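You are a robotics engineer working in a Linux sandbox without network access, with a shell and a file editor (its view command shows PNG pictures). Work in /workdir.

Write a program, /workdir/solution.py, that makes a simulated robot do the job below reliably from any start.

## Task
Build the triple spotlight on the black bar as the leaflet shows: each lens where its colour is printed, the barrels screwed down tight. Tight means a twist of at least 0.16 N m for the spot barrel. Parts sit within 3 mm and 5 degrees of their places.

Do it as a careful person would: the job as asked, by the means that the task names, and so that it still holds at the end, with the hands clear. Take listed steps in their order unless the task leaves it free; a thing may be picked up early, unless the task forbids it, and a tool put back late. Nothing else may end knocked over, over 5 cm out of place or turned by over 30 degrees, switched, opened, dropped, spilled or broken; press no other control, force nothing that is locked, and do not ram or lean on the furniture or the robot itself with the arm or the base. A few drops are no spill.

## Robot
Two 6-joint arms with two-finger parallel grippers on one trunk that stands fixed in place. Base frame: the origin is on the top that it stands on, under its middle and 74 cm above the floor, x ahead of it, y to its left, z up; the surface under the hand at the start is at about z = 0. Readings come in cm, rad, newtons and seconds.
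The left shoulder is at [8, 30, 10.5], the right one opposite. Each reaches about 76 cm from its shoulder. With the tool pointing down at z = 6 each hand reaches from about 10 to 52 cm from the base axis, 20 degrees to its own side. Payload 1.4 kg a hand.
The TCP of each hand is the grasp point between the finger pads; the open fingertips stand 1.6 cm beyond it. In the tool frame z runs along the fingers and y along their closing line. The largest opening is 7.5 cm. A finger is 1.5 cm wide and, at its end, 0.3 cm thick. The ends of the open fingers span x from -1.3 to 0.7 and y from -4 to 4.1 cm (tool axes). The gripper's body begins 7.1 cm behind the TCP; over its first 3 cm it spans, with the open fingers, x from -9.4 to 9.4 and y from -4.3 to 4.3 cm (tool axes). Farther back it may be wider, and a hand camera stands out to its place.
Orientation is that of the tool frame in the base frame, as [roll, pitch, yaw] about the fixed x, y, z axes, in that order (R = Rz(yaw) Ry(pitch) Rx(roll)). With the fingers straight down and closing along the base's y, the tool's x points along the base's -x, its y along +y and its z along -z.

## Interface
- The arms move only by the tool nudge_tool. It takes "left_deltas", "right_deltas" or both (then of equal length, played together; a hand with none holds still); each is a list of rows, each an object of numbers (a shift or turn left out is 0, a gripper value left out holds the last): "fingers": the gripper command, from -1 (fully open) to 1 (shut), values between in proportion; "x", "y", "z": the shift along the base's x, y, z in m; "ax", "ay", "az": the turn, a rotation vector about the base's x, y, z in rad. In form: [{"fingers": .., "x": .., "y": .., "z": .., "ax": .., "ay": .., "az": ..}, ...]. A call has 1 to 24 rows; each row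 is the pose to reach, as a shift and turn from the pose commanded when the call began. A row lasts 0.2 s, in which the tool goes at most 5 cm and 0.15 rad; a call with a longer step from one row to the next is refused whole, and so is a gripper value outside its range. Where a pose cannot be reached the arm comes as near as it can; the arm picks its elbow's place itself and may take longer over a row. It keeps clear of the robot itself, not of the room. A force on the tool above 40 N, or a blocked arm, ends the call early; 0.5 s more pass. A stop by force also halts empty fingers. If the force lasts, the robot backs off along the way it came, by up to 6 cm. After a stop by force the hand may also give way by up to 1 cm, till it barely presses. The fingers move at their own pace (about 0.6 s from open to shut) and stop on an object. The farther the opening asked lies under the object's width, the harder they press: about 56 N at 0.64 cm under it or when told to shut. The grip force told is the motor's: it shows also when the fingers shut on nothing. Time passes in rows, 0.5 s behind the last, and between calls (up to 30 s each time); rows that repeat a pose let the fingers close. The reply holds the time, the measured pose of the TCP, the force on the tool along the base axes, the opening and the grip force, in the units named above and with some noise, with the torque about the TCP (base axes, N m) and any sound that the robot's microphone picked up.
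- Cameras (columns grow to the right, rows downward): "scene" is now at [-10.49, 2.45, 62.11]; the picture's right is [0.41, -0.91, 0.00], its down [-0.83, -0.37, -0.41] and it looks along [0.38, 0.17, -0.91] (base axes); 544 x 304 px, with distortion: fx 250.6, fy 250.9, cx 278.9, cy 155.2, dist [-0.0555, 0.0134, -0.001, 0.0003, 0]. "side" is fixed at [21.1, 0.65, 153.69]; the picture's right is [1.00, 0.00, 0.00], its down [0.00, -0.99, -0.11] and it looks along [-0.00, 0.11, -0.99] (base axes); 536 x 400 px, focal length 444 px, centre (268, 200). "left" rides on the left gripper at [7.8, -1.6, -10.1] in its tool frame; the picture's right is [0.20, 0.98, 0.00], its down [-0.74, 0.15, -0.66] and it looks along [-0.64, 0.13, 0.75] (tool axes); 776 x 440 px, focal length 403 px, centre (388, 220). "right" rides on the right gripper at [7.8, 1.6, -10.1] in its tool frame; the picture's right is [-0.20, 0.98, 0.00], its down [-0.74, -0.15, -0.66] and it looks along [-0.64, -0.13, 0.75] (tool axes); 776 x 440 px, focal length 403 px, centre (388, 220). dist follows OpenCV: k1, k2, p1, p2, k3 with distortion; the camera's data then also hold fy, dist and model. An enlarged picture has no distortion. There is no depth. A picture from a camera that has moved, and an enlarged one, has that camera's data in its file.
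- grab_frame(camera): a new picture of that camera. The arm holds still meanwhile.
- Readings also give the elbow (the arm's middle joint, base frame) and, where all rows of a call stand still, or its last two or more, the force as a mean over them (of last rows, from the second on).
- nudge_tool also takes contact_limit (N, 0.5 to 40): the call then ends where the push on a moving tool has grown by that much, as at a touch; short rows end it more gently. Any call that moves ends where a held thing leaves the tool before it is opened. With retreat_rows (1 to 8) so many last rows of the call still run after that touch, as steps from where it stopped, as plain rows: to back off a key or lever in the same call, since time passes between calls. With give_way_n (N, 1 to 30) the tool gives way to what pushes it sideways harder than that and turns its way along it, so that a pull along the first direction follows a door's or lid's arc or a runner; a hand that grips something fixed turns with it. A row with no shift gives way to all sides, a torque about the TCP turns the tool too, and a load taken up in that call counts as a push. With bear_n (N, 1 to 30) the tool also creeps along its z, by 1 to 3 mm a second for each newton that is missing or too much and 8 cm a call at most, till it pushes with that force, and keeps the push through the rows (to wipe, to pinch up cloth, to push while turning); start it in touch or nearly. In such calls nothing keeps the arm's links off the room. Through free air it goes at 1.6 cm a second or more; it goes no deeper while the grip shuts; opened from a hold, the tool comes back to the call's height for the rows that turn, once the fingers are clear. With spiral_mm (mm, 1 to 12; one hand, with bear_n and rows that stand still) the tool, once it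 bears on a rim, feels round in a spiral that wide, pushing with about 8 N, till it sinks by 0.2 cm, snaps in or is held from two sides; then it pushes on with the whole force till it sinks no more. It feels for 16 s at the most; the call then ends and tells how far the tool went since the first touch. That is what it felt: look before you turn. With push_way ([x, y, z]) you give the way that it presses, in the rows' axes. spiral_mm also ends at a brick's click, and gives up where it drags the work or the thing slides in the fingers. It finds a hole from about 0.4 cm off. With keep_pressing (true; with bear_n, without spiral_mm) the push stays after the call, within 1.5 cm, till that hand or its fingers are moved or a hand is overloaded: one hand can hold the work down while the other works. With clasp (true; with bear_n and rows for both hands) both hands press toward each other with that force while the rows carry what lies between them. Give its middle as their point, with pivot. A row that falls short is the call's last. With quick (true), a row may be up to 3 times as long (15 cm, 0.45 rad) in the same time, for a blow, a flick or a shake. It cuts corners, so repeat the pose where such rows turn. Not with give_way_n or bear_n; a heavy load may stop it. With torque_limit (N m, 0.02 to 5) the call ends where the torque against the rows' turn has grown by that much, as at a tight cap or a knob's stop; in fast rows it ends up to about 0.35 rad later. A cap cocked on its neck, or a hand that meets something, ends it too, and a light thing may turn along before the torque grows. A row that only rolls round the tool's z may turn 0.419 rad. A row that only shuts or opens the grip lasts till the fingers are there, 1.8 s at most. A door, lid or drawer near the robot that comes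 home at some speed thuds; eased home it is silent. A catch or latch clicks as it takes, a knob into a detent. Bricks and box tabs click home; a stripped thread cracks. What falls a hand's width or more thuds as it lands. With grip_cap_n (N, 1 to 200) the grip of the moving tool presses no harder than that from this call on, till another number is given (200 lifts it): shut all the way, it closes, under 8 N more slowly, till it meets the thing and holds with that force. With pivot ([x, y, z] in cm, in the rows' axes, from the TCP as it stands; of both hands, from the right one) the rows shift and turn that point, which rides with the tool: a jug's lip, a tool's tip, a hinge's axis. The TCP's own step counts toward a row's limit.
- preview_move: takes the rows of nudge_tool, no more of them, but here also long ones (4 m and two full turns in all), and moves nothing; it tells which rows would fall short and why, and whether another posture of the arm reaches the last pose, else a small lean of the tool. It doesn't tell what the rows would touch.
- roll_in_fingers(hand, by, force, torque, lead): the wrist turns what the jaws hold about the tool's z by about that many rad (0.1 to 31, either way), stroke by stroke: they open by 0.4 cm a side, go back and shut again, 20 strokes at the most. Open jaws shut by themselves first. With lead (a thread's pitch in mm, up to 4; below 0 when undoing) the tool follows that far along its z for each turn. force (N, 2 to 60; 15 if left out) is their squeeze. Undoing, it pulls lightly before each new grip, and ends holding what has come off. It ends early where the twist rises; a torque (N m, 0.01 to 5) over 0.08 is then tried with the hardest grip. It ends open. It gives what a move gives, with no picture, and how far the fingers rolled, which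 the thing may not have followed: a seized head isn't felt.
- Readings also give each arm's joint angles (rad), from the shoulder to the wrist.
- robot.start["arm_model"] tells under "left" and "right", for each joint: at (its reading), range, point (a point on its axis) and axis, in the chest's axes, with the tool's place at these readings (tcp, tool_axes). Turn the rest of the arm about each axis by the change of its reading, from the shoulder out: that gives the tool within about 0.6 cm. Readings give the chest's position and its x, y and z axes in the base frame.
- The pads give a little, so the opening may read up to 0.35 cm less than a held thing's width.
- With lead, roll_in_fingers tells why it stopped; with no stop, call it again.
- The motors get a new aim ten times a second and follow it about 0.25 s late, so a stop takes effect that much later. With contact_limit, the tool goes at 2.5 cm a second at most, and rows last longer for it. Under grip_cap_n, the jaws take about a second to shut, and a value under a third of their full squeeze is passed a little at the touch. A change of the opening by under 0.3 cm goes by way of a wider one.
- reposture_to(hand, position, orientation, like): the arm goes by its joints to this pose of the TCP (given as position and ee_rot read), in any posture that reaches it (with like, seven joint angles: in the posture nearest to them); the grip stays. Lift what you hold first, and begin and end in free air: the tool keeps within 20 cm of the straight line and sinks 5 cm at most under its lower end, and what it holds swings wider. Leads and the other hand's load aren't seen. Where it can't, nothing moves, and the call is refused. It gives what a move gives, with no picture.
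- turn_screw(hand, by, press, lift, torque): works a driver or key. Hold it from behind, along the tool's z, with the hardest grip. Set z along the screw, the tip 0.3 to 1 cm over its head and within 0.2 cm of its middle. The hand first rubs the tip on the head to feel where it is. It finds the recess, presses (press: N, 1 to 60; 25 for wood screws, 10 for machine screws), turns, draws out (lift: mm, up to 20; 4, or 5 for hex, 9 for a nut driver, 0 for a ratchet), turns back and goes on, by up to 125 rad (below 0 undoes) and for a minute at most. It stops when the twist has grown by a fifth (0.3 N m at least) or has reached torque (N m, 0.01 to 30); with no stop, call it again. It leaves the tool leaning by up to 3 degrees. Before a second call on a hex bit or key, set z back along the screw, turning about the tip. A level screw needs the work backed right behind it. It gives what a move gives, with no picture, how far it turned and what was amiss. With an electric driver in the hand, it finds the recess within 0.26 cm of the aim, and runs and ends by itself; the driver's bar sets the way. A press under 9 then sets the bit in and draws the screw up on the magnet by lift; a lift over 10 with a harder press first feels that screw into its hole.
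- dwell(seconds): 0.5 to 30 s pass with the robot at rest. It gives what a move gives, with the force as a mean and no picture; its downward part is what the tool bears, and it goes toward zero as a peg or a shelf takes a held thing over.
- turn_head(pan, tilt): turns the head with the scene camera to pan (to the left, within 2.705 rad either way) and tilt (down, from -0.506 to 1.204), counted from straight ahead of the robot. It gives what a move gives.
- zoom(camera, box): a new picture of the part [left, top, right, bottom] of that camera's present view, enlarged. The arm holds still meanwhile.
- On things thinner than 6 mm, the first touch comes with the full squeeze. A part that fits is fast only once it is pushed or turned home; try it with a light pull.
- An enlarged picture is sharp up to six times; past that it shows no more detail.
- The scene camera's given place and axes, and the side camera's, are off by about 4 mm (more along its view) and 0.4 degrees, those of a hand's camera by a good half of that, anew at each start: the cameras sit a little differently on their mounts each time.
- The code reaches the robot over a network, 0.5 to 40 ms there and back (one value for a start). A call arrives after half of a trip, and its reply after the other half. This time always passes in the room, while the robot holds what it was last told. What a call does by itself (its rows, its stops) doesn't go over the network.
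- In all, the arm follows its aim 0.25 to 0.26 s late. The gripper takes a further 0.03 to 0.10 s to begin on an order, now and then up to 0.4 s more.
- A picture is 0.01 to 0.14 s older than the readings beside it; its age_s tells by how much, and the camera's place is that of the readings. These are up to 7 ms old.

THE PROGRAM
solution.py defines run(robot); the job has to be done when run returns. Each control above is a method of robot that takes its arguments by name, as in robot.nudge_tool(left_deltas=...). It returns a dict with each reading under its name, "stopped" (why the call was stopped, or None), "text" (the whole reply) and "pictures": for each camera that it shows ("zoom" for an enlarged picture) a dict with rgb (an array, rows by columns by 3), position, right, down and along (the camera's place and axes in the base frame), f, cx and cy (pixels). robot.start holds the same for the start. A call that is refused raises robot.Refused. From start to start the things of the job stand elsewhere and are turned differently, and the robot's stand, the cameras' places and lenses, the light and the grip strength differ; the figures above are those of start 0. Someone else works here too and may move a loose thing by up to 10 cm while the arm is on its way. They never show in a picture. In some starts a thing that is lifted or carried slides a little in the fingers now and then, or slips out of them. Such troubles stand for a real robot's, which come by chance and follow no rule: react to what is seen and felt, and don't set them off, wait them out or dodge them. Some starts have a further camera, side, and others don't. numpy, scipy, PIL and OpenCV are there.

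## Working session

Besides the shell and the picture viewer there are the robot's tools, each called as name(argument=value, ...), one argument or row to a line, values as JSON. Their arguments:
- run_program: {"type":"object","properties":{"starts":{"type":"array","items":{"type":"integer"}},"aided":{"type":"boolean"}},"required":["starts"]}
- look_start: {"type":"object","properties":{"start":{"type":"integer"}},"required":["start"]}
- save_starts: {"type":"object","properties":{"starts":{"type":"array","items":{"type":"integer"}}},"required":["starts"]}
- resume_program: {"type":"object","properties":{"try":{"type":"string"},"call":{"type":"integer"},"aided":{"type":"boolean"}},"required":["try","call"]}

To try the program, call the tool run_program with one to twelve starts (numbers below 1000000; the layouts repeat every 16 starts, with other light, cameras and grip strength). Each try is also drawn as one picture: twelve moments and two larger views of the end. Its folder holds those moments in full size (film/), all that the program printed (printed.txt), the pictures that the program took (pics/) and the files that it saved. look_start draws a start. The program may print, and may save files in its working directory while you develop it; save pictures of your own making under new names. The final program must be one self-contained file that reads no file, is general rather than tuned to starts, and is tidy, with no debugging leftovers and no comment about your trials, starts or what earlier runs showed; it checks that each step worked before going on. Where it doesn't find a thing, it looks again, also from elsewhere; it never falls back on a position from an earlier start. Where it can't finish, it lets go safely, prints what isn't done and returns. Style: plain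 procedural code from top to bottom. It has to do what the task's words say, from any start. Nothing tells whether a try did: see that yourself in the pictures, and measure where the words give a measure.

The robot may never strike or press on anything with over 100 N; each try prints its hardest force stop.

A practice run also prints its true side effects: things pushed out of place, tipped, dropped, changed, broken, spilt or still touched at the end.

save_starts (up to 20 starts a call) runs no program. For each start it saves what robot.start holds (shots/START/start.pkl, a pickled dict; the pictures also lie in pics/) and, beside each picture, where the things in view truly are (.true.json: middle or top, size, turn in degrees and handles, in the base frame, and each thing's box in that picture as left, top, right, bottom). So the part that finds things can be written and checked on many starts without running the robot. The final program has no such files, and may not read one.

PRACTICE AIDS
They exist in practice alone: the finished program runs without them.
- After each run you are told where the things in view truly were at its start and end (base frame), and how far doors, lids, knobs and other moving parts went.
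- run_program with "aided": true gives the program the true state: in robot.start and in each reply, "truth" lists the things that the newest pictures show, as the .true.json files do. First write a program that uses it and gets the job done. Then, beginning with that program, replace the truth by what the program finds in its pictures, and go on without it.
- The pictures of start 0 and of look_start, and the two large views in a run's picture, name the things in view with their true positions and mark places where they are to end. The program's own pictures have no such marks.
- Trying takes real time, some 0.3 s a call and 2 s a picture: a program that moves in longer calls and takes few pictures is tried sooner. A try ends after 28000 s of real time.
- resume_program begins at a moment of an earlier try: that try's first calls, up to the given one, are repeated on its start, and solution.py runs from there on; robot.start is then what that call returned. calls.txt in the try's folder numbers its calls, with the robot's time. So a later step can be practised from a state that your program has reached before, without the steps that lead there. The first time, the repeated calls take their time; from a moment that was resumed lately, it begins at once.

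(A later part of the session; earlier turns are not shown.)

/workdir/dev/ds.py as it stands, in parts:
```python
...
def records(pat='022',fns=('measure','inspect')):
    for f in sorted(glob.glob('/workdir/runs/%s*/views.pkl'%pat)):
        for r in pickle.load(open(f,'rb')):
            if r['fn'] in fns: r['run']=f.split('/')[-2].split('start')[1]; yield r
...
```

```bash
cd /workdir; cat src/70_handle.py src/80_run.py
```

```text
# ---------------------------------------------------------------- picking up and setting down

def fit_part(view, kind, placed, reach, spread, yaw_reach=0.0):
    """Seeks a part within the reach of where it is expected; gives its pose and how well the picture confirms it."""
    placed = search_shift(view, visible_edges(view, alone(kind), placed), reach, min(reach, 1.5)) @ placed
    placed, confirmed = fit_edges(view, alone(kind), placed, spread, reach=min(0.25, reach / 2))
    if yaw_reach:
        placed = search_yaw(view, kind, placed, yaw_reach)
        placed, confirmed = fit_edges(view, alone(kind), placed, spread, reach=0.12)
    return placed, confirmed


def sight_part(robot, hand, thing, reach, spread):
    """Brings a standing part's pose up to date from a close picture; tells whether the part is there."""
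    radius, height = extent(thing["kind"])
    view = hand_view(robot, hand, carry(thing["pose"], (0, 0, 0.6 * height)), radius + 0.25 * height + reach + 0.2)
    placed, confirmed = fit_part(view, thing["kind"], thing["pose"], reach, spread, np.pi / 2)
    if confirmed > CONFIRMED:
        thing["pose"] = level(hand, view, placed, thing["pose"][2, 3])
    return confirmed > CONFIRMED


def forget(world, thing):
    world["loose"] = [other for other in world["loose"] if other is not thing]


def on_bar(thing):
    return thing["pose"][2, 3] > 1.0


def whereabouts(world, view, thing):
    """Where a part may be: at the nearest of its sort in the picture that is no other known one, or as mapped."""
    rivals = [known for known in world["loose"] if label(known) == label(thing) and known is not thing]
    found = [other for other in loose_parts(world, view) if label(other) == label(thing) and not on_bar(thing)
             and all(distance(other, rival) > min(distance(other, thing), 5.5) for rival in rivals)]
    found = sorted(found, key=lambda other: distance(other, thing))[:1]
    return [other["pose"] for other in found + [thing] if distance(other, thing) < 14]


def grasp_of(move):
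    return grasp_pose(move["thing"]["kind"], move["thing"]["pose"][:3, 3], move["heading"], move["tilt"])


def approach(robot, world, move):
    """Takes the hand over the part and looks; tells whether the move still suits what it sees."""
    hand, thing = move["hand"], move["thing"]
    planned = dict(thing)
    make_way(robot, world, hand)
    ARMS[hand]["fingers"] = 1 - open_width(thing["kind"]) / 3.75
    travel(robot, world, hand, grasp_of(move) @ pose((0, 0, -9)))
    view, found = hand_view(robot, hand), False
    for guess in whereabouts(world, view, thing):
        if not found:
            thing["pose"] = guess
            found = sight_part(robot, hand, thing, 2.5, (2, 0.06, 1))
    around = [other for other in loose_parts(world, aim_view(view, hand)) if distance(other, thing) < 16]
    if not found or any(distance(other, thing) < 2 and label(other) != label(thing) for other in around):
        forget(world, thing)
        raise Setback("a %s is no longer where it was" % thing["kind"])
    count = len(world["loose"])
    add_unknown(world, around)
    turned = wrapped(yaw_of(thing["pose"]) - yaw_of(planned["pose"]), np.pi) if thing["kind"] in KEYED else 0.0
    return distance(thing, planned) < 2.5 and abs(turned) < 0.15 and len(world["loose"]) == count


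def grip(robot, hand, kind, force=FIRM_GRIP):
    """Shuts the fingers; tells whether they hold something as wide as that kind of part."""
    set_opening(robot, hand, 0.0, grip_cap_n=force)
    return -0.5 < ARMS[hand]["width"] - 2 * extent(kind)[0] < 0.3


def pick_up(robot, world, move):
    hand, thing = move["hand"], move["thing"]
    arm, kind = ARMS[hand], thing["kind"]
    above = extent(kind)[1] - PARTS[kind]["tip"] + 0.5
    for height, reach, spread in [(above, 0.8, (1, 0.02, 0.1))] + [(0.0, 0.4, (1, 0.01, 0.05))] * 4:
        settle(robot, hand, raised(grasp_of(move), height))
        if not sight_part(robot, hand, thing, reach, spread):
            raise Setback("a %s was lost from sight" % kind)
        miss = (tool_now(hand) - grasp_of(move))[:3, 3]
        if np.linalg.norm(miss[:2]) < 0.2 and abs(miss[2]) < 0.1:
            break
    if np.linalg.norm(miss[:2]) > 0.6 or abs(miss[2]) > 0.28:
        raise Setback("the fingers do not get to a %s" % kind)
    if not grip(robot, hand, kind):
        raise Setback("the fingers missed a %s" % kind)
    forget(world, thing)
    arm["held"] = dict(thing, pose=inverse(tool_now(hand)) @ thing["pose"], width=arm["width"],
                       end_yaw=yaw_of(thing["pose"]) + move["end_heading"] - move["heading"])
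    lift(robot, hand, 2.5)


def let_go(robot, hand):
    """Opens the fingers without any load on them; gives the part with its pose."""
    arm = ARMS[hand]
    held, arm["held"] = arm["held"], None
    relax(robot, hand)
    thing = dict(held, pose=tool_now(hand) @ held["pose"])
    set_opening(robot, hand, open_width(held["kind"]))
    return thing


def set_down(robot, world, hand, spot):
    held = ARMS[hand]["held"]
    tool = upright(spot, held["end_yaw"]) @ inverse(held["pose"])
    make_way(robot, world, hand)
    travel(robot, world, hand, raised(tool, 9.0))
    seen = loose_parts(world, hand_view(robot, hand))
    add_unknown(world, [thing for thing in seen if np.linalg.norm(thing["pose"][:3, 3] - spot) < 10])
    if clearances(spot[None], columns_of(world, hand))[0] < 3.5:
        raise Setback("the spot chosen for a %s is taken" % held["kind"])
    follow(robot, hand, run_in(hand, raised(tool, 2.0), 0.8))
    for _ in range(7):
        height = tool_now(hand)[2, 3]
        sink_by(robot, hand, 0.7)
        if height - tool_now(hand)[2, 3] < 0.3:
            break
    thing = let_go(robot, hand)
    world["loose"].append(dict(thing, pose=upright(thing["pose"][:3, 3] * [1, 1, 0], yaw_of(thing["pose"])),
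                               relays=thing["relays"] + 1))
    lift(robot, hand, extent(held["kind"])[1] + 1.0)


# ---------------------------------------------------------------- fitting a part

def locate(view, group, placed, centre, doubt, blockers):
    """The pose of a group that the picture confirms best, of those within the doubt, and how well it does."""
    moves = search_moves(view, visible_edges(view, group, placed, blockers), centre, doubt)
    fits = [fit_edges(view, group, move @ placed, (2 * doubt[0], doubt[1], doubt[1]), blockers) for move in moves]
    return max(fits, key=lambda fit: fit[1], default=(placed, 0.0))


def sight_bar(world, hand, view, seat, doubt, group, blockers=()):
    """Brings the bar's pose up to date from a picture of one seat; tells whether the picture confirms it."""
    centre = carry(world["bar"], (SEATS[seat], 0, 4.0))
    fits = [locate(view, group, world["bar"], centre, doubt, blockers)]
    if fits[0][1] < CERTAIN:
        fits.append(locate(view, group, fits[0][0], centre, NEAR, blockers))
    bar, confirmed = max(fits, key=lambda fit: fit[1])
    if confirmed > CONFIRMED:
        world["bar"] = level(hand, view, bar, yaw=yaw_of(world["bar"]))
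    return confirmed > CONFIRMED


def sight_held(hand, view):
    """Brings the held part's pose in the hand up to date; it may have slid in the fingers."""
    held = ARMS[hand]["held"]
    expected = view["tool"] @ held["pose"]
    placed, confirmed = fit_part(view, held["kind"], expected, 0.3, (0.3, 0.02, 0.05))
    if confirmed < CERTAIN:
        placed, confirmed = max((placed, confirmed), fit_part(view, held["kind"], expected, 1.5, (1, 0.2, 0.2), 0.3),
                                key=lambda fit: fit[1])
    if confirmed < CONFIRMED:
        raise Setback("a %s does not show in the fingers" % held["kind"])
    held["pose"] = inverse(view["tool"]) @ placed
    return placed


def seat_pose(world, kind, seat, yaw):
    """The pose of a fitted part, as near to the yaw as its key allows."""
    place = world["bar"] @ pose((SEATS[seat], 0, PARTS[kind]["seat"]))
    yaw = wrapped(yaw - yaw_of(place))
    return place @ upright((0, 0, 0), np.round(yaw / np.pi) * np.pi if kind in KEYED else yaw)


def fitting_pose(world, hand, seat, height):
    """The tool's pose with the held part so high over its seat."""
    held = ARMS[hand]["held"]
    return raised(seat_pose(world, held["kind"], seat, held["end_yaw"]), height) @ inverse(held["pose"])


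def measure(robot, world, hand, seat, doubt=CLOSE):
    """Looks at the held part and the bar; gives the part's pose as seen from its seat."""
    held = ARMS[hand]["held"]
    kind = held["kind"]
    middle = carry(tool_now(hand) @ held["pose"], (0, 0, extent(kind)[1] / 2 - 0.8))
    for doubt in (doubt, FAR):
        view = hand_view(robot, hand, middle, 4.5 if doubt == CLOSE and kind != "barrel" else 100.0)
        if sight_bar(world, hand, view, seat, doubt, assembly(world), [(kind, sight_held(hand, view))]):
            return inverse(seat_pose(world, kind, seat, held["end_yaw"])) @ tool_now(hand) @ held["pose"]
    raise Setback("the bar is no longer where it was")


def line_up(robot, world, hand, seat, height, within):
    """Brings the held part to hang so high over its seat; gives its pose as seen from there."""
    for _ in range(4):
        settle(robot, hand, fitting_pose(world, hand, seat, height))
        offset = measure(robot, world, hand, seat)
        if np.linalg.norm(offset[:2, 3]) < within and lean_of(offset) < 0.04 and abs(yaw_of(offset)) < 0.035:
            break
    return offset


def slide_in(robot, world, hand, seat):
    """Lets the held part down into its seat, feeling for the way in if it may stand on the rim."""
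    arm = ARMS[hand]
    depth = PARTS[arm["held"]["kind"]]["depth"]
    for _ in range(3):
        offset = line_up(robot, world, hand, seat, depth + 0.3, 0.07)
        sink_by(robot, hand, offset[2, 3] - depth + 0.65)
        offset = measure(robot, world, hand, seat)
        for _ in range(2):
            if 0.1 < offset[2, 3] < depth - 0.25:
                sink_by(robot, hand, offset[2, 3] + 0.4)
                offset = measure(robot, world, hand, seat)
        if offset[2, 3] > 0.18 and lean_of(offset) < 0.1:
            relax(robot, hand)
            send(robot, hand, [arm["command"]] * 4, bear_n=8, spiral_mm=3, push_way=[0, 0, -1])
            arm["command"] = nearest_joints(hand, raised(tool_now(hand), -0.8))
            offset = measure(robot, world, hand, seat)
        if offset[2, 3] < max(0.3, depth / 2.5) and np.linalg.norm(offset[:2, 3]) < 0.35 and lean_of(offset) < 0.1:
            return
        relax(robot, hand)
        lift(robot, hand, depth + 1.0 - offset[2, 3])
    raise Setback("a %s would not go into its seat" % arm["held"]["kind"])


def slip_over(robot, world, hand, seat):
    """Lowers the held barrel over the stack, stage by stage, until it rests on the thread."""
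    depth = PARTS["barrel"]["depth"]
    offset = line_up(robot, world, hand, seat, depth + 0.5, 0.12)
    sink_by(robot, hand, offset[2, 3] - depth + 1.0)
    if measure(robot, world, hand, seat)[2, 3] > depth - 0.4:
        raise Setback("a barrel would not go over its lens")
    glide(robot, hand, fitting_pose(world, hand, seat, 3.5), 0.5)
    measure(robot, world, hand, seat)
    for _ in range(3):
        offset = line_up(robot, world, hand, seat, 1.5, 0.08)
        sink_by(robot, hand, offset[2, 3] + 0.1)
        offset = measure(robot, world, hand, seat)
        if offset[2, 3] < 0.75 and lean_of(offset) < 0.06:
            return
        relax(robot, hand)
    raise Setback("a barrel would not go onto its thread")


def inspect(robot, world, hand, seat, thing):
    """Looks at a part that has been let go on a seat. If it does not sit there, it counts as loose again."""
    kind, stack = thing["kind"], world["stacks"][seat]
    local = inverse(world["bar"]) @ thing["pose"]
    view = hand_view(robot, hand, thing["pose"][:3, 3], 5.5)
    below = [member for member in assembly(world) if member[0] != kind or member[1][0, 3] != SEATS[seat]]
    if not sight_bar(world, hand, view, seat, CLOSE, below + [(kind, local)]):
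        raise Setback("a %s does not show on the bar" % kind)
    placed, confirmed = fit_part(view, kind, world["bar"] @ local, 0.6, (0.4, 0.06, 0.06))
    if confirmed < CONFIRMED or not sight_bar(world, hand, view, seat, CLOSE, below, [(kind, placed)]):
        raise Setback("a %s does not show on the bar" % kind)
    placed = fit_part(view, kind, world["bar"] @ local, 0.6, (0.4, 0.06, 0.06))[0]
    offset = inverse(seat_pose(world, kind, seat, thing["end_yaw"])) @ placed
    height, aside = offset[2, 3], np.linalg.norm(offset[:2, 3])
    if not -0.7 < height < max(0.36, 0.6 * PARTS[kind]["depth"]) or aside > 0.45 or lean_of(offset) > 0.13:
        print("A %s does not sit as it should and is taken again." % kind)
        del stack[len(stack) - (2 if height < -0.7 else 1):]
        world["loose"].append(dict(thing, pose=upright(placed[:3, 3], yaw_of(placed))))


def mount(robot, world, hand, seat):
    """Fits the held part, lets go and checks that it sits."""
    kind = ARMS[hand]["held"]["kind"]
    over = fitting_pose(world, hand, seat, PARTS[kind]["depth"] + 3.5)
    travel(robot, world, hand, vantage(robot, world, hand, over) if kind == "barrel" else over)
    measure(robot, world, hand, seat, FAR)
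    settle(robot, hand, fitting_pose(world, hand, seat, PARTS[kind]["depth"] + 1.2))
    measure(robot, world, hand, seat, NEAR)
    (slip_over if kind == "barrel" else slide_in)(robot, world, hand, seat)
    thing = let_go(robot, hand)
    world["stacks"][seat].append(kind)
    lift(robot, hand, 1.5)
    if kind != "barrel":
        inspect(robot, world, hand, seat, thing)


# ---------------------------------------------------------------- screwing a barrel down

def plan_strokes(world, seat):
    """The hand and the tilt with which the barrel is turned best, and the headings along a stroke."""
    options = []
    for hand in HANDS:
        costs = grasp_costs(world, hand, "barrel", seat_position(world, "barrel", seat), world["stacks"][seat], 2.0)
        for steps in range(3, 25, 3):
            worst = np.max([np.roll(costs, step, axis=1) for step in range(steps + 1)], axis=0) + 8 * TILTS[:, None] ** 2
            i, j = np.unravel_index(worst.argmin(), worst.shape)
            options.append((worst[i, j] + 15 / steps, hand, TILTS[i], HEADINGS[j], steps))
    cost, hand, tilt, first, steps = min(options)
    if cost == np.inf:
        raise Setback("a barrel is out of reach")
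    return hand, tilt, first - 0.95 * HEADINGS[1] * np.arange(steps + 1)


def stroke(robot, hand, grasps, snug):
    """Grips the barrel, turns it along these poses while pressing it down lightly, lets go and turns back.

    A snug barrel is gripped firmly and turned step by step until it is tight. Returns the greatest twist read.
    """
    if not grip(robot, hand, "barrel", FIRM_GRIP if snug else LIGHT_GRIP):
        raise Setback("the fingers missed a barrel")
    path = [nearest_joints(hand, raised(tool, -0.5)) for tool in grasps]
    twist, passed = 0.0, 1
    while passed < (min(len(path), 8) if snug else len(path)) and twist < TIGHT_TWIST:
        piece = np.linspace(path[passed - 1], path[passed], 3)[1:] if snug else path[1:]
        for part in np.array_split(piece, 2):
            if twist < TIGHT_TWIST:
                follow(robot, hand, part, free=False)
                twist = max(twist, ARMS[hand]["twist"])
        passed = passed + 1 if snug else len(path)
    relax(robot, hand)
    set_opening(robot, hand, 7.5)
    follow(robot, hand, [nearest_joints(hand, tool) for tool in grasps[passed - 2::-1]])
    return twist


def screw_down(robot, world, seat):
    hand, tilt, headings = plan_strokes(world, seat)
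    barrel = dict(kind="barrel", pose=upright(seat_position(world, "barrel", seat) + 0.25 * UP))

    def grasps():
        return [grasp_pose("barrel", barrel["pose"][:3, 3], heading, tilt) for heading in headings]

    def look(reach, spread):
        if not sight_part(robot, hand, barrel, reach, spread):
            raise Setback("a barrel does not show on the bar")

    make_way(robot, world, hand)
    ARMS[hand]["fingers"] = -1.0
    travel(robot, world, hand, raised(grasps()[0], 5.0))
    look(2.5, (2, 0.06, 0.1))
    twist, span = 0.0, headings[0] - headings[-1]
    for _ in range(int(45 / span)):
        for _ in range(3):
            if np.linalg.norm((tool_now(hand) - grasps()[0])[:3, 3]) > 0.35:
                settle(robot, hand, grasps()[0])
                look(0.8, (1, 0.02, 0.1))
        snug = twist > SNUG_TWIST
        twist = stroke(robot, hand, grasps(), snug)
        world["turned"][seat] += 0.0 if snug else span
        look(0.8, (1, 0.02, 0.1))
        world["tight"][seat] = snug and twist >= TIGHT_TWIST and world["turned"][seat] > LEAST_TURN
        if snug and twist >= TIGHT_TWIST:
            break
    if not world["tight"][seat]:
        raise Setback("a barrel is not down and tight")


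# ---------------------------------------------------------------- the job

def check_cameras(robot):
    """Finds how each hand's camera sits, once, with the hand held over the open table."""
    for hand in [hand for hand in HANDS if not ARMS[hand]["checked"]]:
        ARMS[hand]["checked"] = True
        for swing in (0.0, 0.35, 0.7):
            glide(robot, hand, around_shoulder(hand, swing, 22.0), 3.0)
            if calibrate_mount(robot, hand):
                break


def progress(world):
    return sum(map(len, world["stacks"])) + sum(world["tight"])


def next_step(robot, world):
    """Tightens a barrel that is on its thread, takes off what lies askew on the bar, or fits the next part."""
    for seat, stack in enumerate(world["stacks"]):
        if "barrel" in stack and not world["tight"][seat]:
            return screw_down(robot, world, seat)
    for _ in range(4):
        kind = ORDER[min(map(len, world["stacks"]))]
        things = list(filter(on_bar, world["loose"]))[:1] or [thing for thing in world["loose"] if thing["kind"] == kind]
        if not things:
            raise Setback("no %s is to be seen" % kind)
        move = choose_move(world, things)
        if approach(robot, world, move):
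            break
    pick_up(robot, world, move)
    if move["spot"] is None:
        mount(robot, world, move["hand"], move["seat"])
    else:
        set_down(robot, world, move["hand"], move["spot"])


def withdraw(robot, world):
    """Takes both hands up and out of the way, the empty ones open."""
    for hand in HANDS:
        arm = ARMS[hand]
        relax(robot, hand)
        if not arm["held"] and arm["width"] < 6.0:
            set_opening(robot, hand, min(7.5, max(6.2, arm["width"] + 2.0)))
        glide(robot, hand, at_least(tool_now(hand), cruising_height(hand)), 1.0)
    for hand in HANDS:
        park(robot, world, hand)


def empty_hands(robot, world):
    """Sets whatever a hand still holds down on the bare table."""
    for hand in HANDS:
        held = ARMS[hand]["held"]
        if held:
            points, columns, options = hand_points(open_width(held["kind"])), columns_of(world, hand), []
            for spot, yaw in itertools.product(free_spots(world, [hand]), HEADINGS):
                tool = upright(spot, yaw) @ inverse(held["pose"])
                options.append((strain(world, hand, (tool, raised(tool, 2.5)), points, columns), yaw, spot))
            cost, held["end_yaw"], spot = min(options, key=lambda option: option[0], default=(np.inf, 0.0, None))
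            if cost == np.inf:
                raise Setback("there is no room to set a %s down" % held["kind"])
            set_down(robot, world, hand, spot)


def take_stock(world, setback):
    """Notes where a step failed, and drops the last correction of the arms' readings, which may be to blame."""
    print("Looking again, as %s." % setback)
    world["setbacks"] += 1
    for hand, arm in ARMS.items():
        if not is_parked(hand):
            arm["mishaps"].append(tool_now(hand))
        usual = np.median(arm["errors"], axis=0)
        arm.update(slant=usual[:3], rise=usual[3])


def report(world):
    undone = ["%s at seat %d" % (kind, seat + 1)
              for kind in ORDER for seat, stack in enumerate(world["stacks"]) if kind not in stack]
    undone += ["tightening at seat %d" % (seat + 1) for seat, tight in enumerate(world["tight"]) if not tight]
    print("Not done: " + ", ".join(undone) if undone else "The spotlight is built and its barrels are tight.")


def run(robot):
    set_up_arms(robot)
    world = dict(loose=[], bar=None, colours=None, stacks=[[], [], []], turned=[0.0] * 3, tight=[False] * 3,
                 overhang=np.full((1, 1), -10, np.float32), setbacks=0)
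    world["first views"] = sweep(robot, (1.15, -1.15), (-0.29, 0.0))
    mapped, best, steps = False, 0, 0
    while not all(world["tight"]) and world["setbacks"] < 7 and steps < 90:
        try:
            steps += 1
            if not mapped:
                check_cameras(robot)
                withdraw(robot, world)
                survey(robot, world)
                empty_hands(robot, world)
                mapped = True
            next_step(robot, world)
            if all(world["tight"]):
                withdraw(robot, world)
                strike_off_strays(world, *find_bar(robot, world, [world["bar"]]))
            if progress(world) > best:
                best, world["setbacks"] = progress(world), 0
        except (Setback, robot.Refused) as setback:
            take_stock(world, setback)
            mapped = False
    try:
        withdraw(robot, world)
        empty_hands(robot, world)
        withdraw(robot, world)
    except (Setback, robot.Refused) as setback:
        print("The hands could not be cleared, as %s." % setback)
    report(world)
```

```bash
cd /workdir; cat dev/trace.py dev/devlog.py dev/ds.py dev/replay.py dev/ed.py dev/ctx.sh dev/truth.py
```

```text
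# ---- dev tracing
import time as _time, traceback as _tb
np.set_printoptions(precision=2, suppress=True, linewidth=200)
_T = dict(f=open('trace.txt', 'w'), robot=None, depth=0, n=0, view=None, items=[], tag='', t0=_time.time(), simt=0)
def _log(*a): print('%4d' % (_T['robot']._n if _T['robot'] else 0), ' ' * _T['depth'], *a, file=_T['f'], flush=True)
def _pv(T): return np.r_[T[:3, 3] * 10, np.degrees(turn_vector(T))].round(1)
def _bias(h): return np.r_[np.degrees(ARMS[h]['slant']), ARMS[h]['rise'] * 10].round(1)
def _flush():
    if _T['view'] is not None:
        im = _T['view']['rgb'][:, :, ::-1].copy()
        for key, (px, c) in _T['items'].items():
            col = (0, 255, 0) if key == 'bar' else (0, 0, 255)
            for q in px: cv2.circle(im, (int(q[0] * 16 - 8), int(q[1] * 16 - 8)), 18, col, -1, cv2.LINE_AA, 4)
        cv2.putText(im, ' '.join('%s %.2f' % (k, c) for k, (p, c) in _T['items'].items()), (3, 34), 0, .6, (0, 255, 255), 2)
        cv2.imwrite('o%04d.jpg' % _T['vn'], im, [cv2.IMWRITE_JPEG_QUALITY, 85])
    _T['view'] = None
_fit0 = fit_edges
def fit_edges(view, group, placed, spread, blockers=(), reach=0.25):
    P, c = _fit0(view, group, placed, spread, blockers, reach)
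    if _T['view'] is not view: _flush(); _T.update(view=view, items={}, vn=_T['robot']._n)
    _T['items'][group[0][0]] = (project(view, visible_edges(view, group, P, blockers)[:, :3]), c)
    _T.setdefault('confs', []).append('%s %.2f' % (group[0][0], c))
    return P, c
_loc0 = locate
def locate(view, group, placed, centre, doubt, blockers):
    n = len(_T.setdefault('confs', [])); P, c = _loc0(view, group, placed, centre, doubt, blockers)
    _T['confs'][n:] = ['bar %.2f' % c]
    if _T['view'] is view: _T['items']['bar'] = (project(view, visible_edges(view, group, P, blockers)[:, :3]), c)
    return P, c
def _confs():
    s = ','.join(_T.get('confs', [])); _T['confs'] = []; return '[' + s + ']'
def _wrap(name, before=None, after=None):
    fn = globals()[name]
    def w(*a, **k):
        pre = before(*a, **k) if before else None
        if isinstance(pre, str): _log(name, pre)
        _T['depth'] += 1
        try: r = fn(*a, **k)
        except Setback as e:
            _log('!!', name, e, _confs()); _flush(); raise
        finally: _T['depth'] -= 1
        if after: _log(name, *after(r, pre, *a, **k))
        return r
    globals()[name] = w
def _said(r): return [l for l in r['text'].split('\n') if l and not l.startswith(('left_', 'right_', 'left j', 'right j', 'chest', 'head', 'time', 'Picture', 'picture'))]
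_send0 = send
def send(robot, hand, commands, **o):
    r = _send0(robot, hand, commands, **o); _T['simt'] = r['time']
    s = _said(r)
    if r['stopped'] or s or 'torque_limit' in o: _log('send', hand, o, 'F', r[hand + '_force'], 'M', r[hand + '_wrist_torque'], r['stopped'] or '', s or '')
    return r
_wrap('survey', lambda *a: '', lambda r, p, robot, w: (_confs(), w['colours'], _pv(w['bar']), [(t['kind'], *t['pose'][:2, 3].round().astype(int).tolist()) for t in w['loose']], dict(missing(w)), [len(s) for s in w['stacks']]))
_wrap('calibrate_mount', None, lambda r, p, robot, h: (h, r, _confs()))
_wrap('approach', lambda robot, w, m: '%s %s at %s seat %d spot %s cost %.1f tilt %g head %.2f->%.2f  t=%.0f real=%.0f' % (m['hand'], label(m['thing']), m['thing']['pose'][:2, 3].round(1), m['seat'], m['spot'], m['cost'], m['tilt'], m['heading'], m['end_heading'], _T['simt'], _time.time() - _T['t0']), lambda r, *a: (r,))
_wrap('sight_part', lambda robot, h, t, *a: t['pose'].copy(), lambda r, p, robot, h, t, *a: (r, _confs(), 'change', _pv(inverse(p) @ t['pose']), 'bias', _bias(h)))
_wrap('grip', None, lambda r, p, robot, h, *k: (r, ARMS[h]['width']))
_wrap('measure', lambda robot, w, h, *a: (w['bar'].copy(), ARMS[h]['held']['pose'].copy()), lambda r, p, robot, w, h, *a: (_confs(), 'rel', _pv(r), 'inhand', _pv(inverse(p[1]) @ ARMS[h]['held']['pose']), 'bar', _pv(inverse(p[0]) @ w['bar'])[:2], 'bias', _bias(h)))
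_fp0 = fit_part
def fit_part(*a, **k):
    r = _fp0(*a, **k); _T['part'] = r[0]; return r
_wrap('inspect', None, lambda r, p, robot, w, h, seat, t: (_confs(), _pv(inverse(seat_pose(w, t['kind'], seat, t['end_yaw'])) @ _T['part']), 'bias', _bias(h)))
_wrap('sink_by', lambda robot, h, d, **k: tool_now(h)[2, 3], lambda r, p, robot, h, d, **k: ('%.2f went %.2f' % (d, p - tool_now(h)[2, 3]), 'F', r[h + '_force']))
for _n in ('pick_up', 'mount', 'set_down', 'screw_down', 'withdraw'): _wrap(_n, lambda *a: '')
_wrap('vantage', None, lambda r, p, robot, w, h, t: (_pv(inverse(t) @ r)[:3],))
_wrap('plan_strokes', None, lambda r, *a: (r[0], r[1], len(r[2])))
_wrap('stroke', None, lambda r, p, robot, h, g, snug: (snug, r, [(t['yaw'], t['centre'][2]) for t in robot._last.get('truth', []) if t['name'] == 'spot barrel' and t['centre'][2] > 4]))
_run0 = run
def run(robot):
    robot = _Log(robot); _T['robot'] = robot
    try: _run0(robot)
    except Exception: _log(_tb.format_exc()); raise
    finally: _flush(); _log('end t=%.0f real=%.0f' % (_T['simt'], _time.time() - _T['t0']))


class _Log:
    def __init__(self, robot):
        import pickle
        self._r = robot; self.start = robot.start; self.Refused = robot.Refused
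        self._f = open('log.pkl', 'wb'); self._p = pickle; self._n = 0
        self._put('start', {}, robot.start)
    def _put(self, name, kw, r):
        q = dict(r)
        if 'pictures' in q:
            q['pictures'] = {k: dict(v, rgb=cv2.imencode('.jpg', v['rgb'][:, :, ::-1], [cv2.IMWRITE_JPEG_QUALITY, 97, cv2.IMWRITE_JPEG_SAMPLING_FACTOR, cv2.IMWRITE_JPEG_SAMPLING_FACTOR_444])[1]) for k, v in q['pictures'].items()}
        self._p.dump((name, kw, q), self._f); self._f.flush()
    def note(self, tag, **kw):
        self._p.dump(('note', tag, kw), self._f); self._f.flush()
    def __getattr__(self, name):
        fn = getattr(self._r, name)
        def call(**kw):
            import time; t = time.time(); r = fn(**kw); self._n += 1; self._last = r; self._put(name, kw, dict(r, real=(t, time.time()))); return r
        return call
import pickle,glob,copy,numpy as np,cv2,sys
sys.path.insert(0,'/workdir/dev')
from sv import lib
cv2.setNumThreads(1)
NAMES={'heat sink':'sink','led module':'led','reflector cup':'cup','spot barrel':'barrel','amber lens':'lens','white lens':'lens','blue lens':'lens'}
def records(pat='022',fns=('measure','inspect')):
    for f in sorted(glob.glob('/workdir/runs/%s*/views.pkl'%pat)):
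        for r in pickle.load(open(f,'rb')):
            if r['fn'] in fns: r['run']=f.split('/')[-2].split('start')[1]; yield r
def restore(L,r):
    L['ARMS'].clear(); L['ARMS'].update(copy.deepcopy(r['arms']))
    for a in L['ARMS'].values(): a.setdefault('errors',[np.zeros(4)]); a.setdefault('mishaps',[])
    v=dict(copy.deepcopy(r['view']),rgb=cv2.imread(r['png'])[:,:,::-1].copy())
    return copy.deepcopy(r['world']),v
def true_stacks(r):
    b=[t for t in r['truth'] if t['name']=='ceiling bar']
    return b[0] if b else None
def draw(L,v,groups,text=''):
    im=v['rgb'][:,:,::-1].copy()
    for edges,col in groups:
        for q in L['project'](v,edges[:,:3]): cv2.circle(im,(int(q[0]*16-8),int(q[1]*16-8)),18,col,-1,cv2.LINE_AA,4)
    cv2.putText(im,text,(3,20),0,.6,(0,255,255),2); return im
def sheet(ims,cols,name='/tmp/m.png',w=620):
    ims=[cv2.resize(i,(w,int(w*i.shape[0]/i.shape[1])),interpolation=cv2.INTER_AREA) for i in ims]
    h=max(i.shape[0] for i in ims); ims=[np.pad(i,((0,h-i.shape[0]),(0,0),(0,0))) for i in ims]
    ims+=[0*ims[0]]*(-len(ims)%cols)
    cv2.imwrite(name,np.vstack([np.hstack(ims[i:i+cols]) for i in range(0,len(ims),cols)]))
"""Replays a logged run through its own solution.py and dumps the state at each hand picture."""
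import sys, os, copy, pickle, time, inspect as insp
sys.path.insert(0,'/workdir/dev')
import numpy as np, cv2
cv2.setNumThreads(1)
from vis import readlog
d=sys.argv[1].rstrip('/'); log=[e for e in readlog(d+'/log.pkl') if e[0]!='note']
src=open(d+'/solution.py').read(); src=src[:src.index('class _Log:')]
g={}; exec(compile(src,'old','exec'),g)
import glob
pics=sorted([f for f in glob.glob(d+'/pics/*.png') if not os.path.basename(f).startswith('000_')],key=lambda f:int(os.path.basename(f).split('_')[0]))
PIC={i:f for i,f in zip([i for i,e in enumerate(log) if i and e[2].get('pictures')],pics)}
class End(BaseException): pass
class Fake:
    class Refused(Exception): pass
    def __init__(s): s.n=0; s.start=s.reply(0); s.bad=0
    def reply(s,i):
        r=dict(log[i][2]); 
        if 'pictures' in r:
            r['pictures']={k:dict(v,rgb=cv2.imread(PIC[i] if i else '%s/pics/000_%s.png'%(d,k))[:,:,::-1].copy()) for k,v in r['pictures'].items()}
        return r
    def __getattr__(s,name):
        def call(**kw):
            s.n+=1
            if s.n>=len(log): raise End()
            if log[s.n][0]!=name: print('diverged at',s.n,name,log[s.n][0]); raise End()
            if name=='zoom' and kw['box']!=log[s.n][1]['box']: s.bad+=1
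            return s.reply(s.n)
        return call
R=Fake(); W={}; out=[]
gr=g['withdraw']
def withdraw(robot,world): W['w']=world; gr(robot,world)
g['withdraw']=withdraw
hv=g['hand_view']
def hand_view(robot,hand,*a):
    v=hv(robot,hand,*a); f=sys._getframe(1); loc=f.f_locals
    w={k:x for k,x in W.get('w',{}).items() if k not in('first views','overhang')}
    out.append(copy.deepcopy(dict(n=R.n,png=os.path.abspath(PIC[R.n]),hand=hand,fn=f.f_code.co_name,caller=f.f_back.f_code.co_name,view={k:x for k,x in v.items() if k!='rgb'},arms=g['ARMS'],world=w,
        args={k:loc[k] for k in('seat','reach','doubt','kind','local','thing','spread') if k in loc},truth=log[R.n][2].get('truth',[]))))
    return v
g['hand_view']=hand_view
t=time.time()
try: g['run'](R)
except End: pass
except Exception as e: print('exception',repr(e))
pickle.dump(out,open(d+'/views.pkl','wb')); print(d,'calls',R.n,'of',len(log),'box mismatches',R.bad,'views',len(out),'cpu',round(time.time()-t))
def edit(p,*pairs):
    p='/workdir/'+p; s=open(p).read()
    for a,b in pairs:
        assert s.count(a)==1,(p,a,s.count(a))
        s=s.replace(a,b)
    open(p,'w').write(s)
def between(p,a,b,new):
    p='/workdir/'+p; s=open(p).read(); i=s.index(a); j=s.index(b,i) if b else len(s)
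    open(p,'w').write(s[:i]+new+s[j:])
#!/bin/bash
# ctx.sh dir from to [width]
awk -v a=$2 -v b=$3 '$1>=a && $1<=b' /workdir/runs/$1/trace.txt | grep -v "send.*\['stops so far[^']*'\]$" | cut -c1-${4:-190}
import sys; sys.path.insert(0,'/workdir/dev')
from vis import *
log=readlog('/workdir/runs/'+sys.argv[1]+'/log.pkl'); a,b=int(sys.argv[2]),int(sys.argv[3]); pat=sys.argv[4] if len(sys.argv)>4 else ''
last=None
for i,(n,k,r) in enumerate(log):
    if a<=i<=b and n!='note':
        t=sorted((x['name'][-6:],tuple(x.get('centre',x.get('top'))),x.get('yaw')) for x in r.get('truth',[]) if pat in x['name'])
        if t!=last and t: print(i,n,t); last=t
```

```bash
cd /workdir; cat dev/sv.py | head -30; cat dev/y1.py; python3 - <<'E'
import sys; sys.path.insert(0,'dev')
from ds import *
for r in records('024_start71',('measure',)):
    if r['n']>800: print(r['n'],r['caller'],r['args'],r['truth']); break
E
dev/ctx.sh 024_start74 232 246 260; ls runs/024*/views.pkl
```

```text
import sys; sys.path.insert(0,'/workdir/dev')
import glob, numpy as np, cv2
from vis import readlog, pic
def lib():
    g={}
    exec('\n'.join(open(f).read() for f in sorted(glob.glob('/workdir/src/*.py'))),g); return g
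NAMES={'heat sink':'sink','led module':'led','reflector cup':'cup','spot barrel':'barrel'}
def load_survey(d,L):
    log=readlog(d+'/log.pkl'); tiles=[];hands=[];T={}
    for i,(n,k,r) in enumerate(log):
        if n=='zoom':
            p=pic(r); v=dict(rgb=p['rgb'],pose=L['camera_pose'](p),f=p['f'],centre=np.array([p['cx'],p['cy']]),truth=r.get('truth',[]))
            nx=log[i+1] if i+1<len(log) else ('','',{})
            if nx[0]=='note' and nx[1]=='tile': tiles.append(v)
            if nx[0]=='note' and nx[1]=='view': v.update(nx[2]); hands.append(v)
        if n!='note':
            for t in r.get('truth',[]): T[(t['name'],tuple(t['centre']))]=t
    return dict(tiles=tiles,hands=hands,truth=list(T.values()),start=log[0][2])
def dirs(): return sorted(glob.glob('/workdir/runs/018_*')+glob.glob('/workdir/runs/019_*'),key=lambda d:int(d.split('start')[1]))
import sys; sys.path.insert(0,'/workdir/dev')
from ds import *
L=lib(); np.set_printoptions(precision=2,suppress=True)
kind=sys.argv[1]; pat=sys.argv[2]; name={'sink':'heat sink','led':'led module'}[kind]
rs=[r for r in records(pat,('measure',)) if r['arms'][r['hand']]['held']['kind']==kind]
out={}
import itertools
for key,grp in itertools.groupby(rs,lambda r:(r['run'],r['args']['seat'])):
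    grp=list(grp)[:4]; es=[]; held=None
    for r in grp:
        w,v=restore(L,r); h=r['hand']
        if held is not None: L['ARMS'][h]['held']['pose']=held
        try: P=L['sight_held'](h,v)
        except Exception as e: continue
        held=L['ARMS'][h]['held']['pose']
        if r is grp[0] or r is grp[1]: continue
        if not L['sight_bar'](w,h,v,r['args']['seat'],L['CLOSE'],L['assembly'](w),[(kind,P)]): continue
        P=L['tool_now'](h)@held
        ts=[t for t in r['truth'] if t['name']==name]; b=true_stacks(r)
        if not ts or not b: continue
        t=min(ts,key=lambda t:np.hypot(t['centre'][0]-P[0,3],t['centre'][1]-P[1,3]))
        es.append(np.degrees(L['wrapped'](L['yaw_of'](P)-L['yaw_of'](w['bar'])-np.radians(t['yaw']-b['yaw']),np.pi)))
    if es: out[key]=es
e=np.array([x for v in out.values() for x in v]); print(kind,len(e),'mean %.2f std %.2f'%(e.mean(),e.std()),'worst',np.sort(np.abs(e))[-8:])
g=e[np.abs(e)<10]; print('inliers mean %.2f std %.2f'%(g.mean(),g.std()))
if len(sys.argv)>3: print({k:np.round(v,1).tolist() for k,v in out.items()})
804 mount {'seat': 2, 'doubt': (1.2, 0.05), 'kind': 'barrel'} [{'name': 'ceiling bar', 'centre': [36.9, -1.4, 1.7], 'size': [31.0, 8.5, 3.4], 'yaw': -105.0, 'tilt': 0, 'foot_top_z': [0.0, 3.4]}, {'name': 'heat sink', 'centre': [34.3, -11.0, 4.2], 'size': [4.2, 4.2, 3.6], 'yaw': -105.0, 'tilt': 0, 'foot_top_z': [2.4, 6.0]}, {'name': 'led module', 'centre': [34.4, -11.0, 5.8], 'size': [4.0, 4.0, 1.2], 'yaw': -105.0, 'tilt': 0, 'foot_top_z': [5.2, 6.4]}, {'name': 'reflector cup', 'centre': [39.4, 8.3, 7.1], 'size': [4.4, 4.4, 2.3], 'yaw': -16.0, 'tilt': 0, 'foot_top_z': [5.9, 8.2]}, {'name': 'amber lens', 'centre': [39.5, 8.4, 8.4], 'size': [4.4, 4.4, 1.2], 'yaw': -20.0, 'tilt': 0, 'foot_top_z': [7.8, 9.0]},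 {'name': 'heat sink', 'centre': [36.9, -1.3, 4.2], 'size': [4.2, 4.2, 3.6], 'yaw': 75.0, 'tilt': 0, 'foot_top_z': [2.4, 6.0]}, {'name': 'led module', 'centre': [39.4, 8.3, 5.8], 'size': [4.0, 4.0, 1.2], 'yaw': 76.0, 'tilt': 0, 'foot_top_z': [5.2, 6.4]}, {'name': 'reflector cup', 'centre': [37.0, -1.2, 7.1], 'size': [4.4, 4.4, 2.3], 'yaw': 126.0, 'tilt': 0, 'foot_top_z': [5.9, 8.2]}, {'name': 'white lens', 'centre': [37.0, -1.2, 8.4], 'size': [4.4, 4.4, 1.2], 'yaw': 69.0, 'tilt': 0, 'foot_top_z': [7.8, 9.0]}, {'name': 'heat sink', 'centre': [39.4, 8.3, 4.2], 'size': [4.2, 4.2, 3.6], 'yaw': 75.0, 'tilt': 0, 'foot_top_z': [2.4, 6.0]}, {'name': 'led module', 'centre': [37.0, -1.3, 5.8], 'size': [4.0, 4.0, 1.2], 'yaw': -105.0, 'tilt': 0, 'foot_top_z': [5.2, 6.4]}, {'name': 'reflector cup', 'centre': [34.4, -11.1, 7.1], 'size': [4.4, 4.4, 2.3], 'yaw': -95.0, 'tilt': 0, 'foot_top_z': [5.9, 8.2]}, {'name': 'blue lens', 'centre': [34.3, -11.1, 8.4], 'size': [4.4, 4.4, 1.2], 'yaw': -134.0, 'tilt': 0, 'foot_top_z': [7.8, 9.0]}, {'name': 'spot barrel', 'centre': [37.2, 13.7, 15.7], 'size': [5.6, 5.6, 7.0], 'yaw': -101.0, 'tilt': 1, 'foot_top_z': [12.2, 19.3]}, {'name': 'spot barrel', 'centre': [33.2, -30.1, 3.5], 'size': [5.6, 5.6, 7.0], 'yaw': -131.0, 'tilt': 0, 'foot_top_z': [0.0, 7.0]}, {'name': 'spot barrel', 'centre': [34.3, -11.0, 5.9], 'size': [5.6, 5.6, 7.0], 'yaw': 59.0, 'tilt': 0, 'foot_top_z': [2.4, 9.4]}]
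 234   inspect [bar 0.82,led 0.89,bar 0.87,led 0.89] [-1.2  0.1  0.2  0.6  0.   0.1] bias [ 1.   3.1 -0.2 -3.1]
 234  approach left ('led', None) at [11.5 41.5] seat 1 spot None cost 3.2 tilt -0.35 head 0.92->3.40  t=348 real=564
 239   sight_part True [led 0.92,led 0.89] change [ 3.5  0.8  0.  -0.   0.   0.1] bias [-1.1  3.7 -0.2  1.5]
 239  approach True
 239  pick_up 
 240   send left {} F [0.7, 2.6, 0.3] M [-0.09, -0.01, -0.02]  ["left hand out of reach, approached as far as the arm can: row 4 (row 4: the arm would meet the robot's body; short by 0.9 cm and 0.017 rad)"]
 241   send left {} F [0.8, 2.1, 0.3] M [-0.08, 0.0, -0.01]  ["left hand out of reach, approached as far as the arm can: row 1 (row 1: the arm would meet the robot's body; short by 0.7 cm and 0.052 rad)"]
 241   !! pick_up the left hand is held up short of its place []
 241  withdraw 
 246  survey 
runs/024_start64/views.pkl
runs/024_start66/views.pkl
runs/024_start71/views.pkl
runs/024_start73/views.pkl
runs/024_start75/views.pkl
runs/024_start78/views.pkl
```

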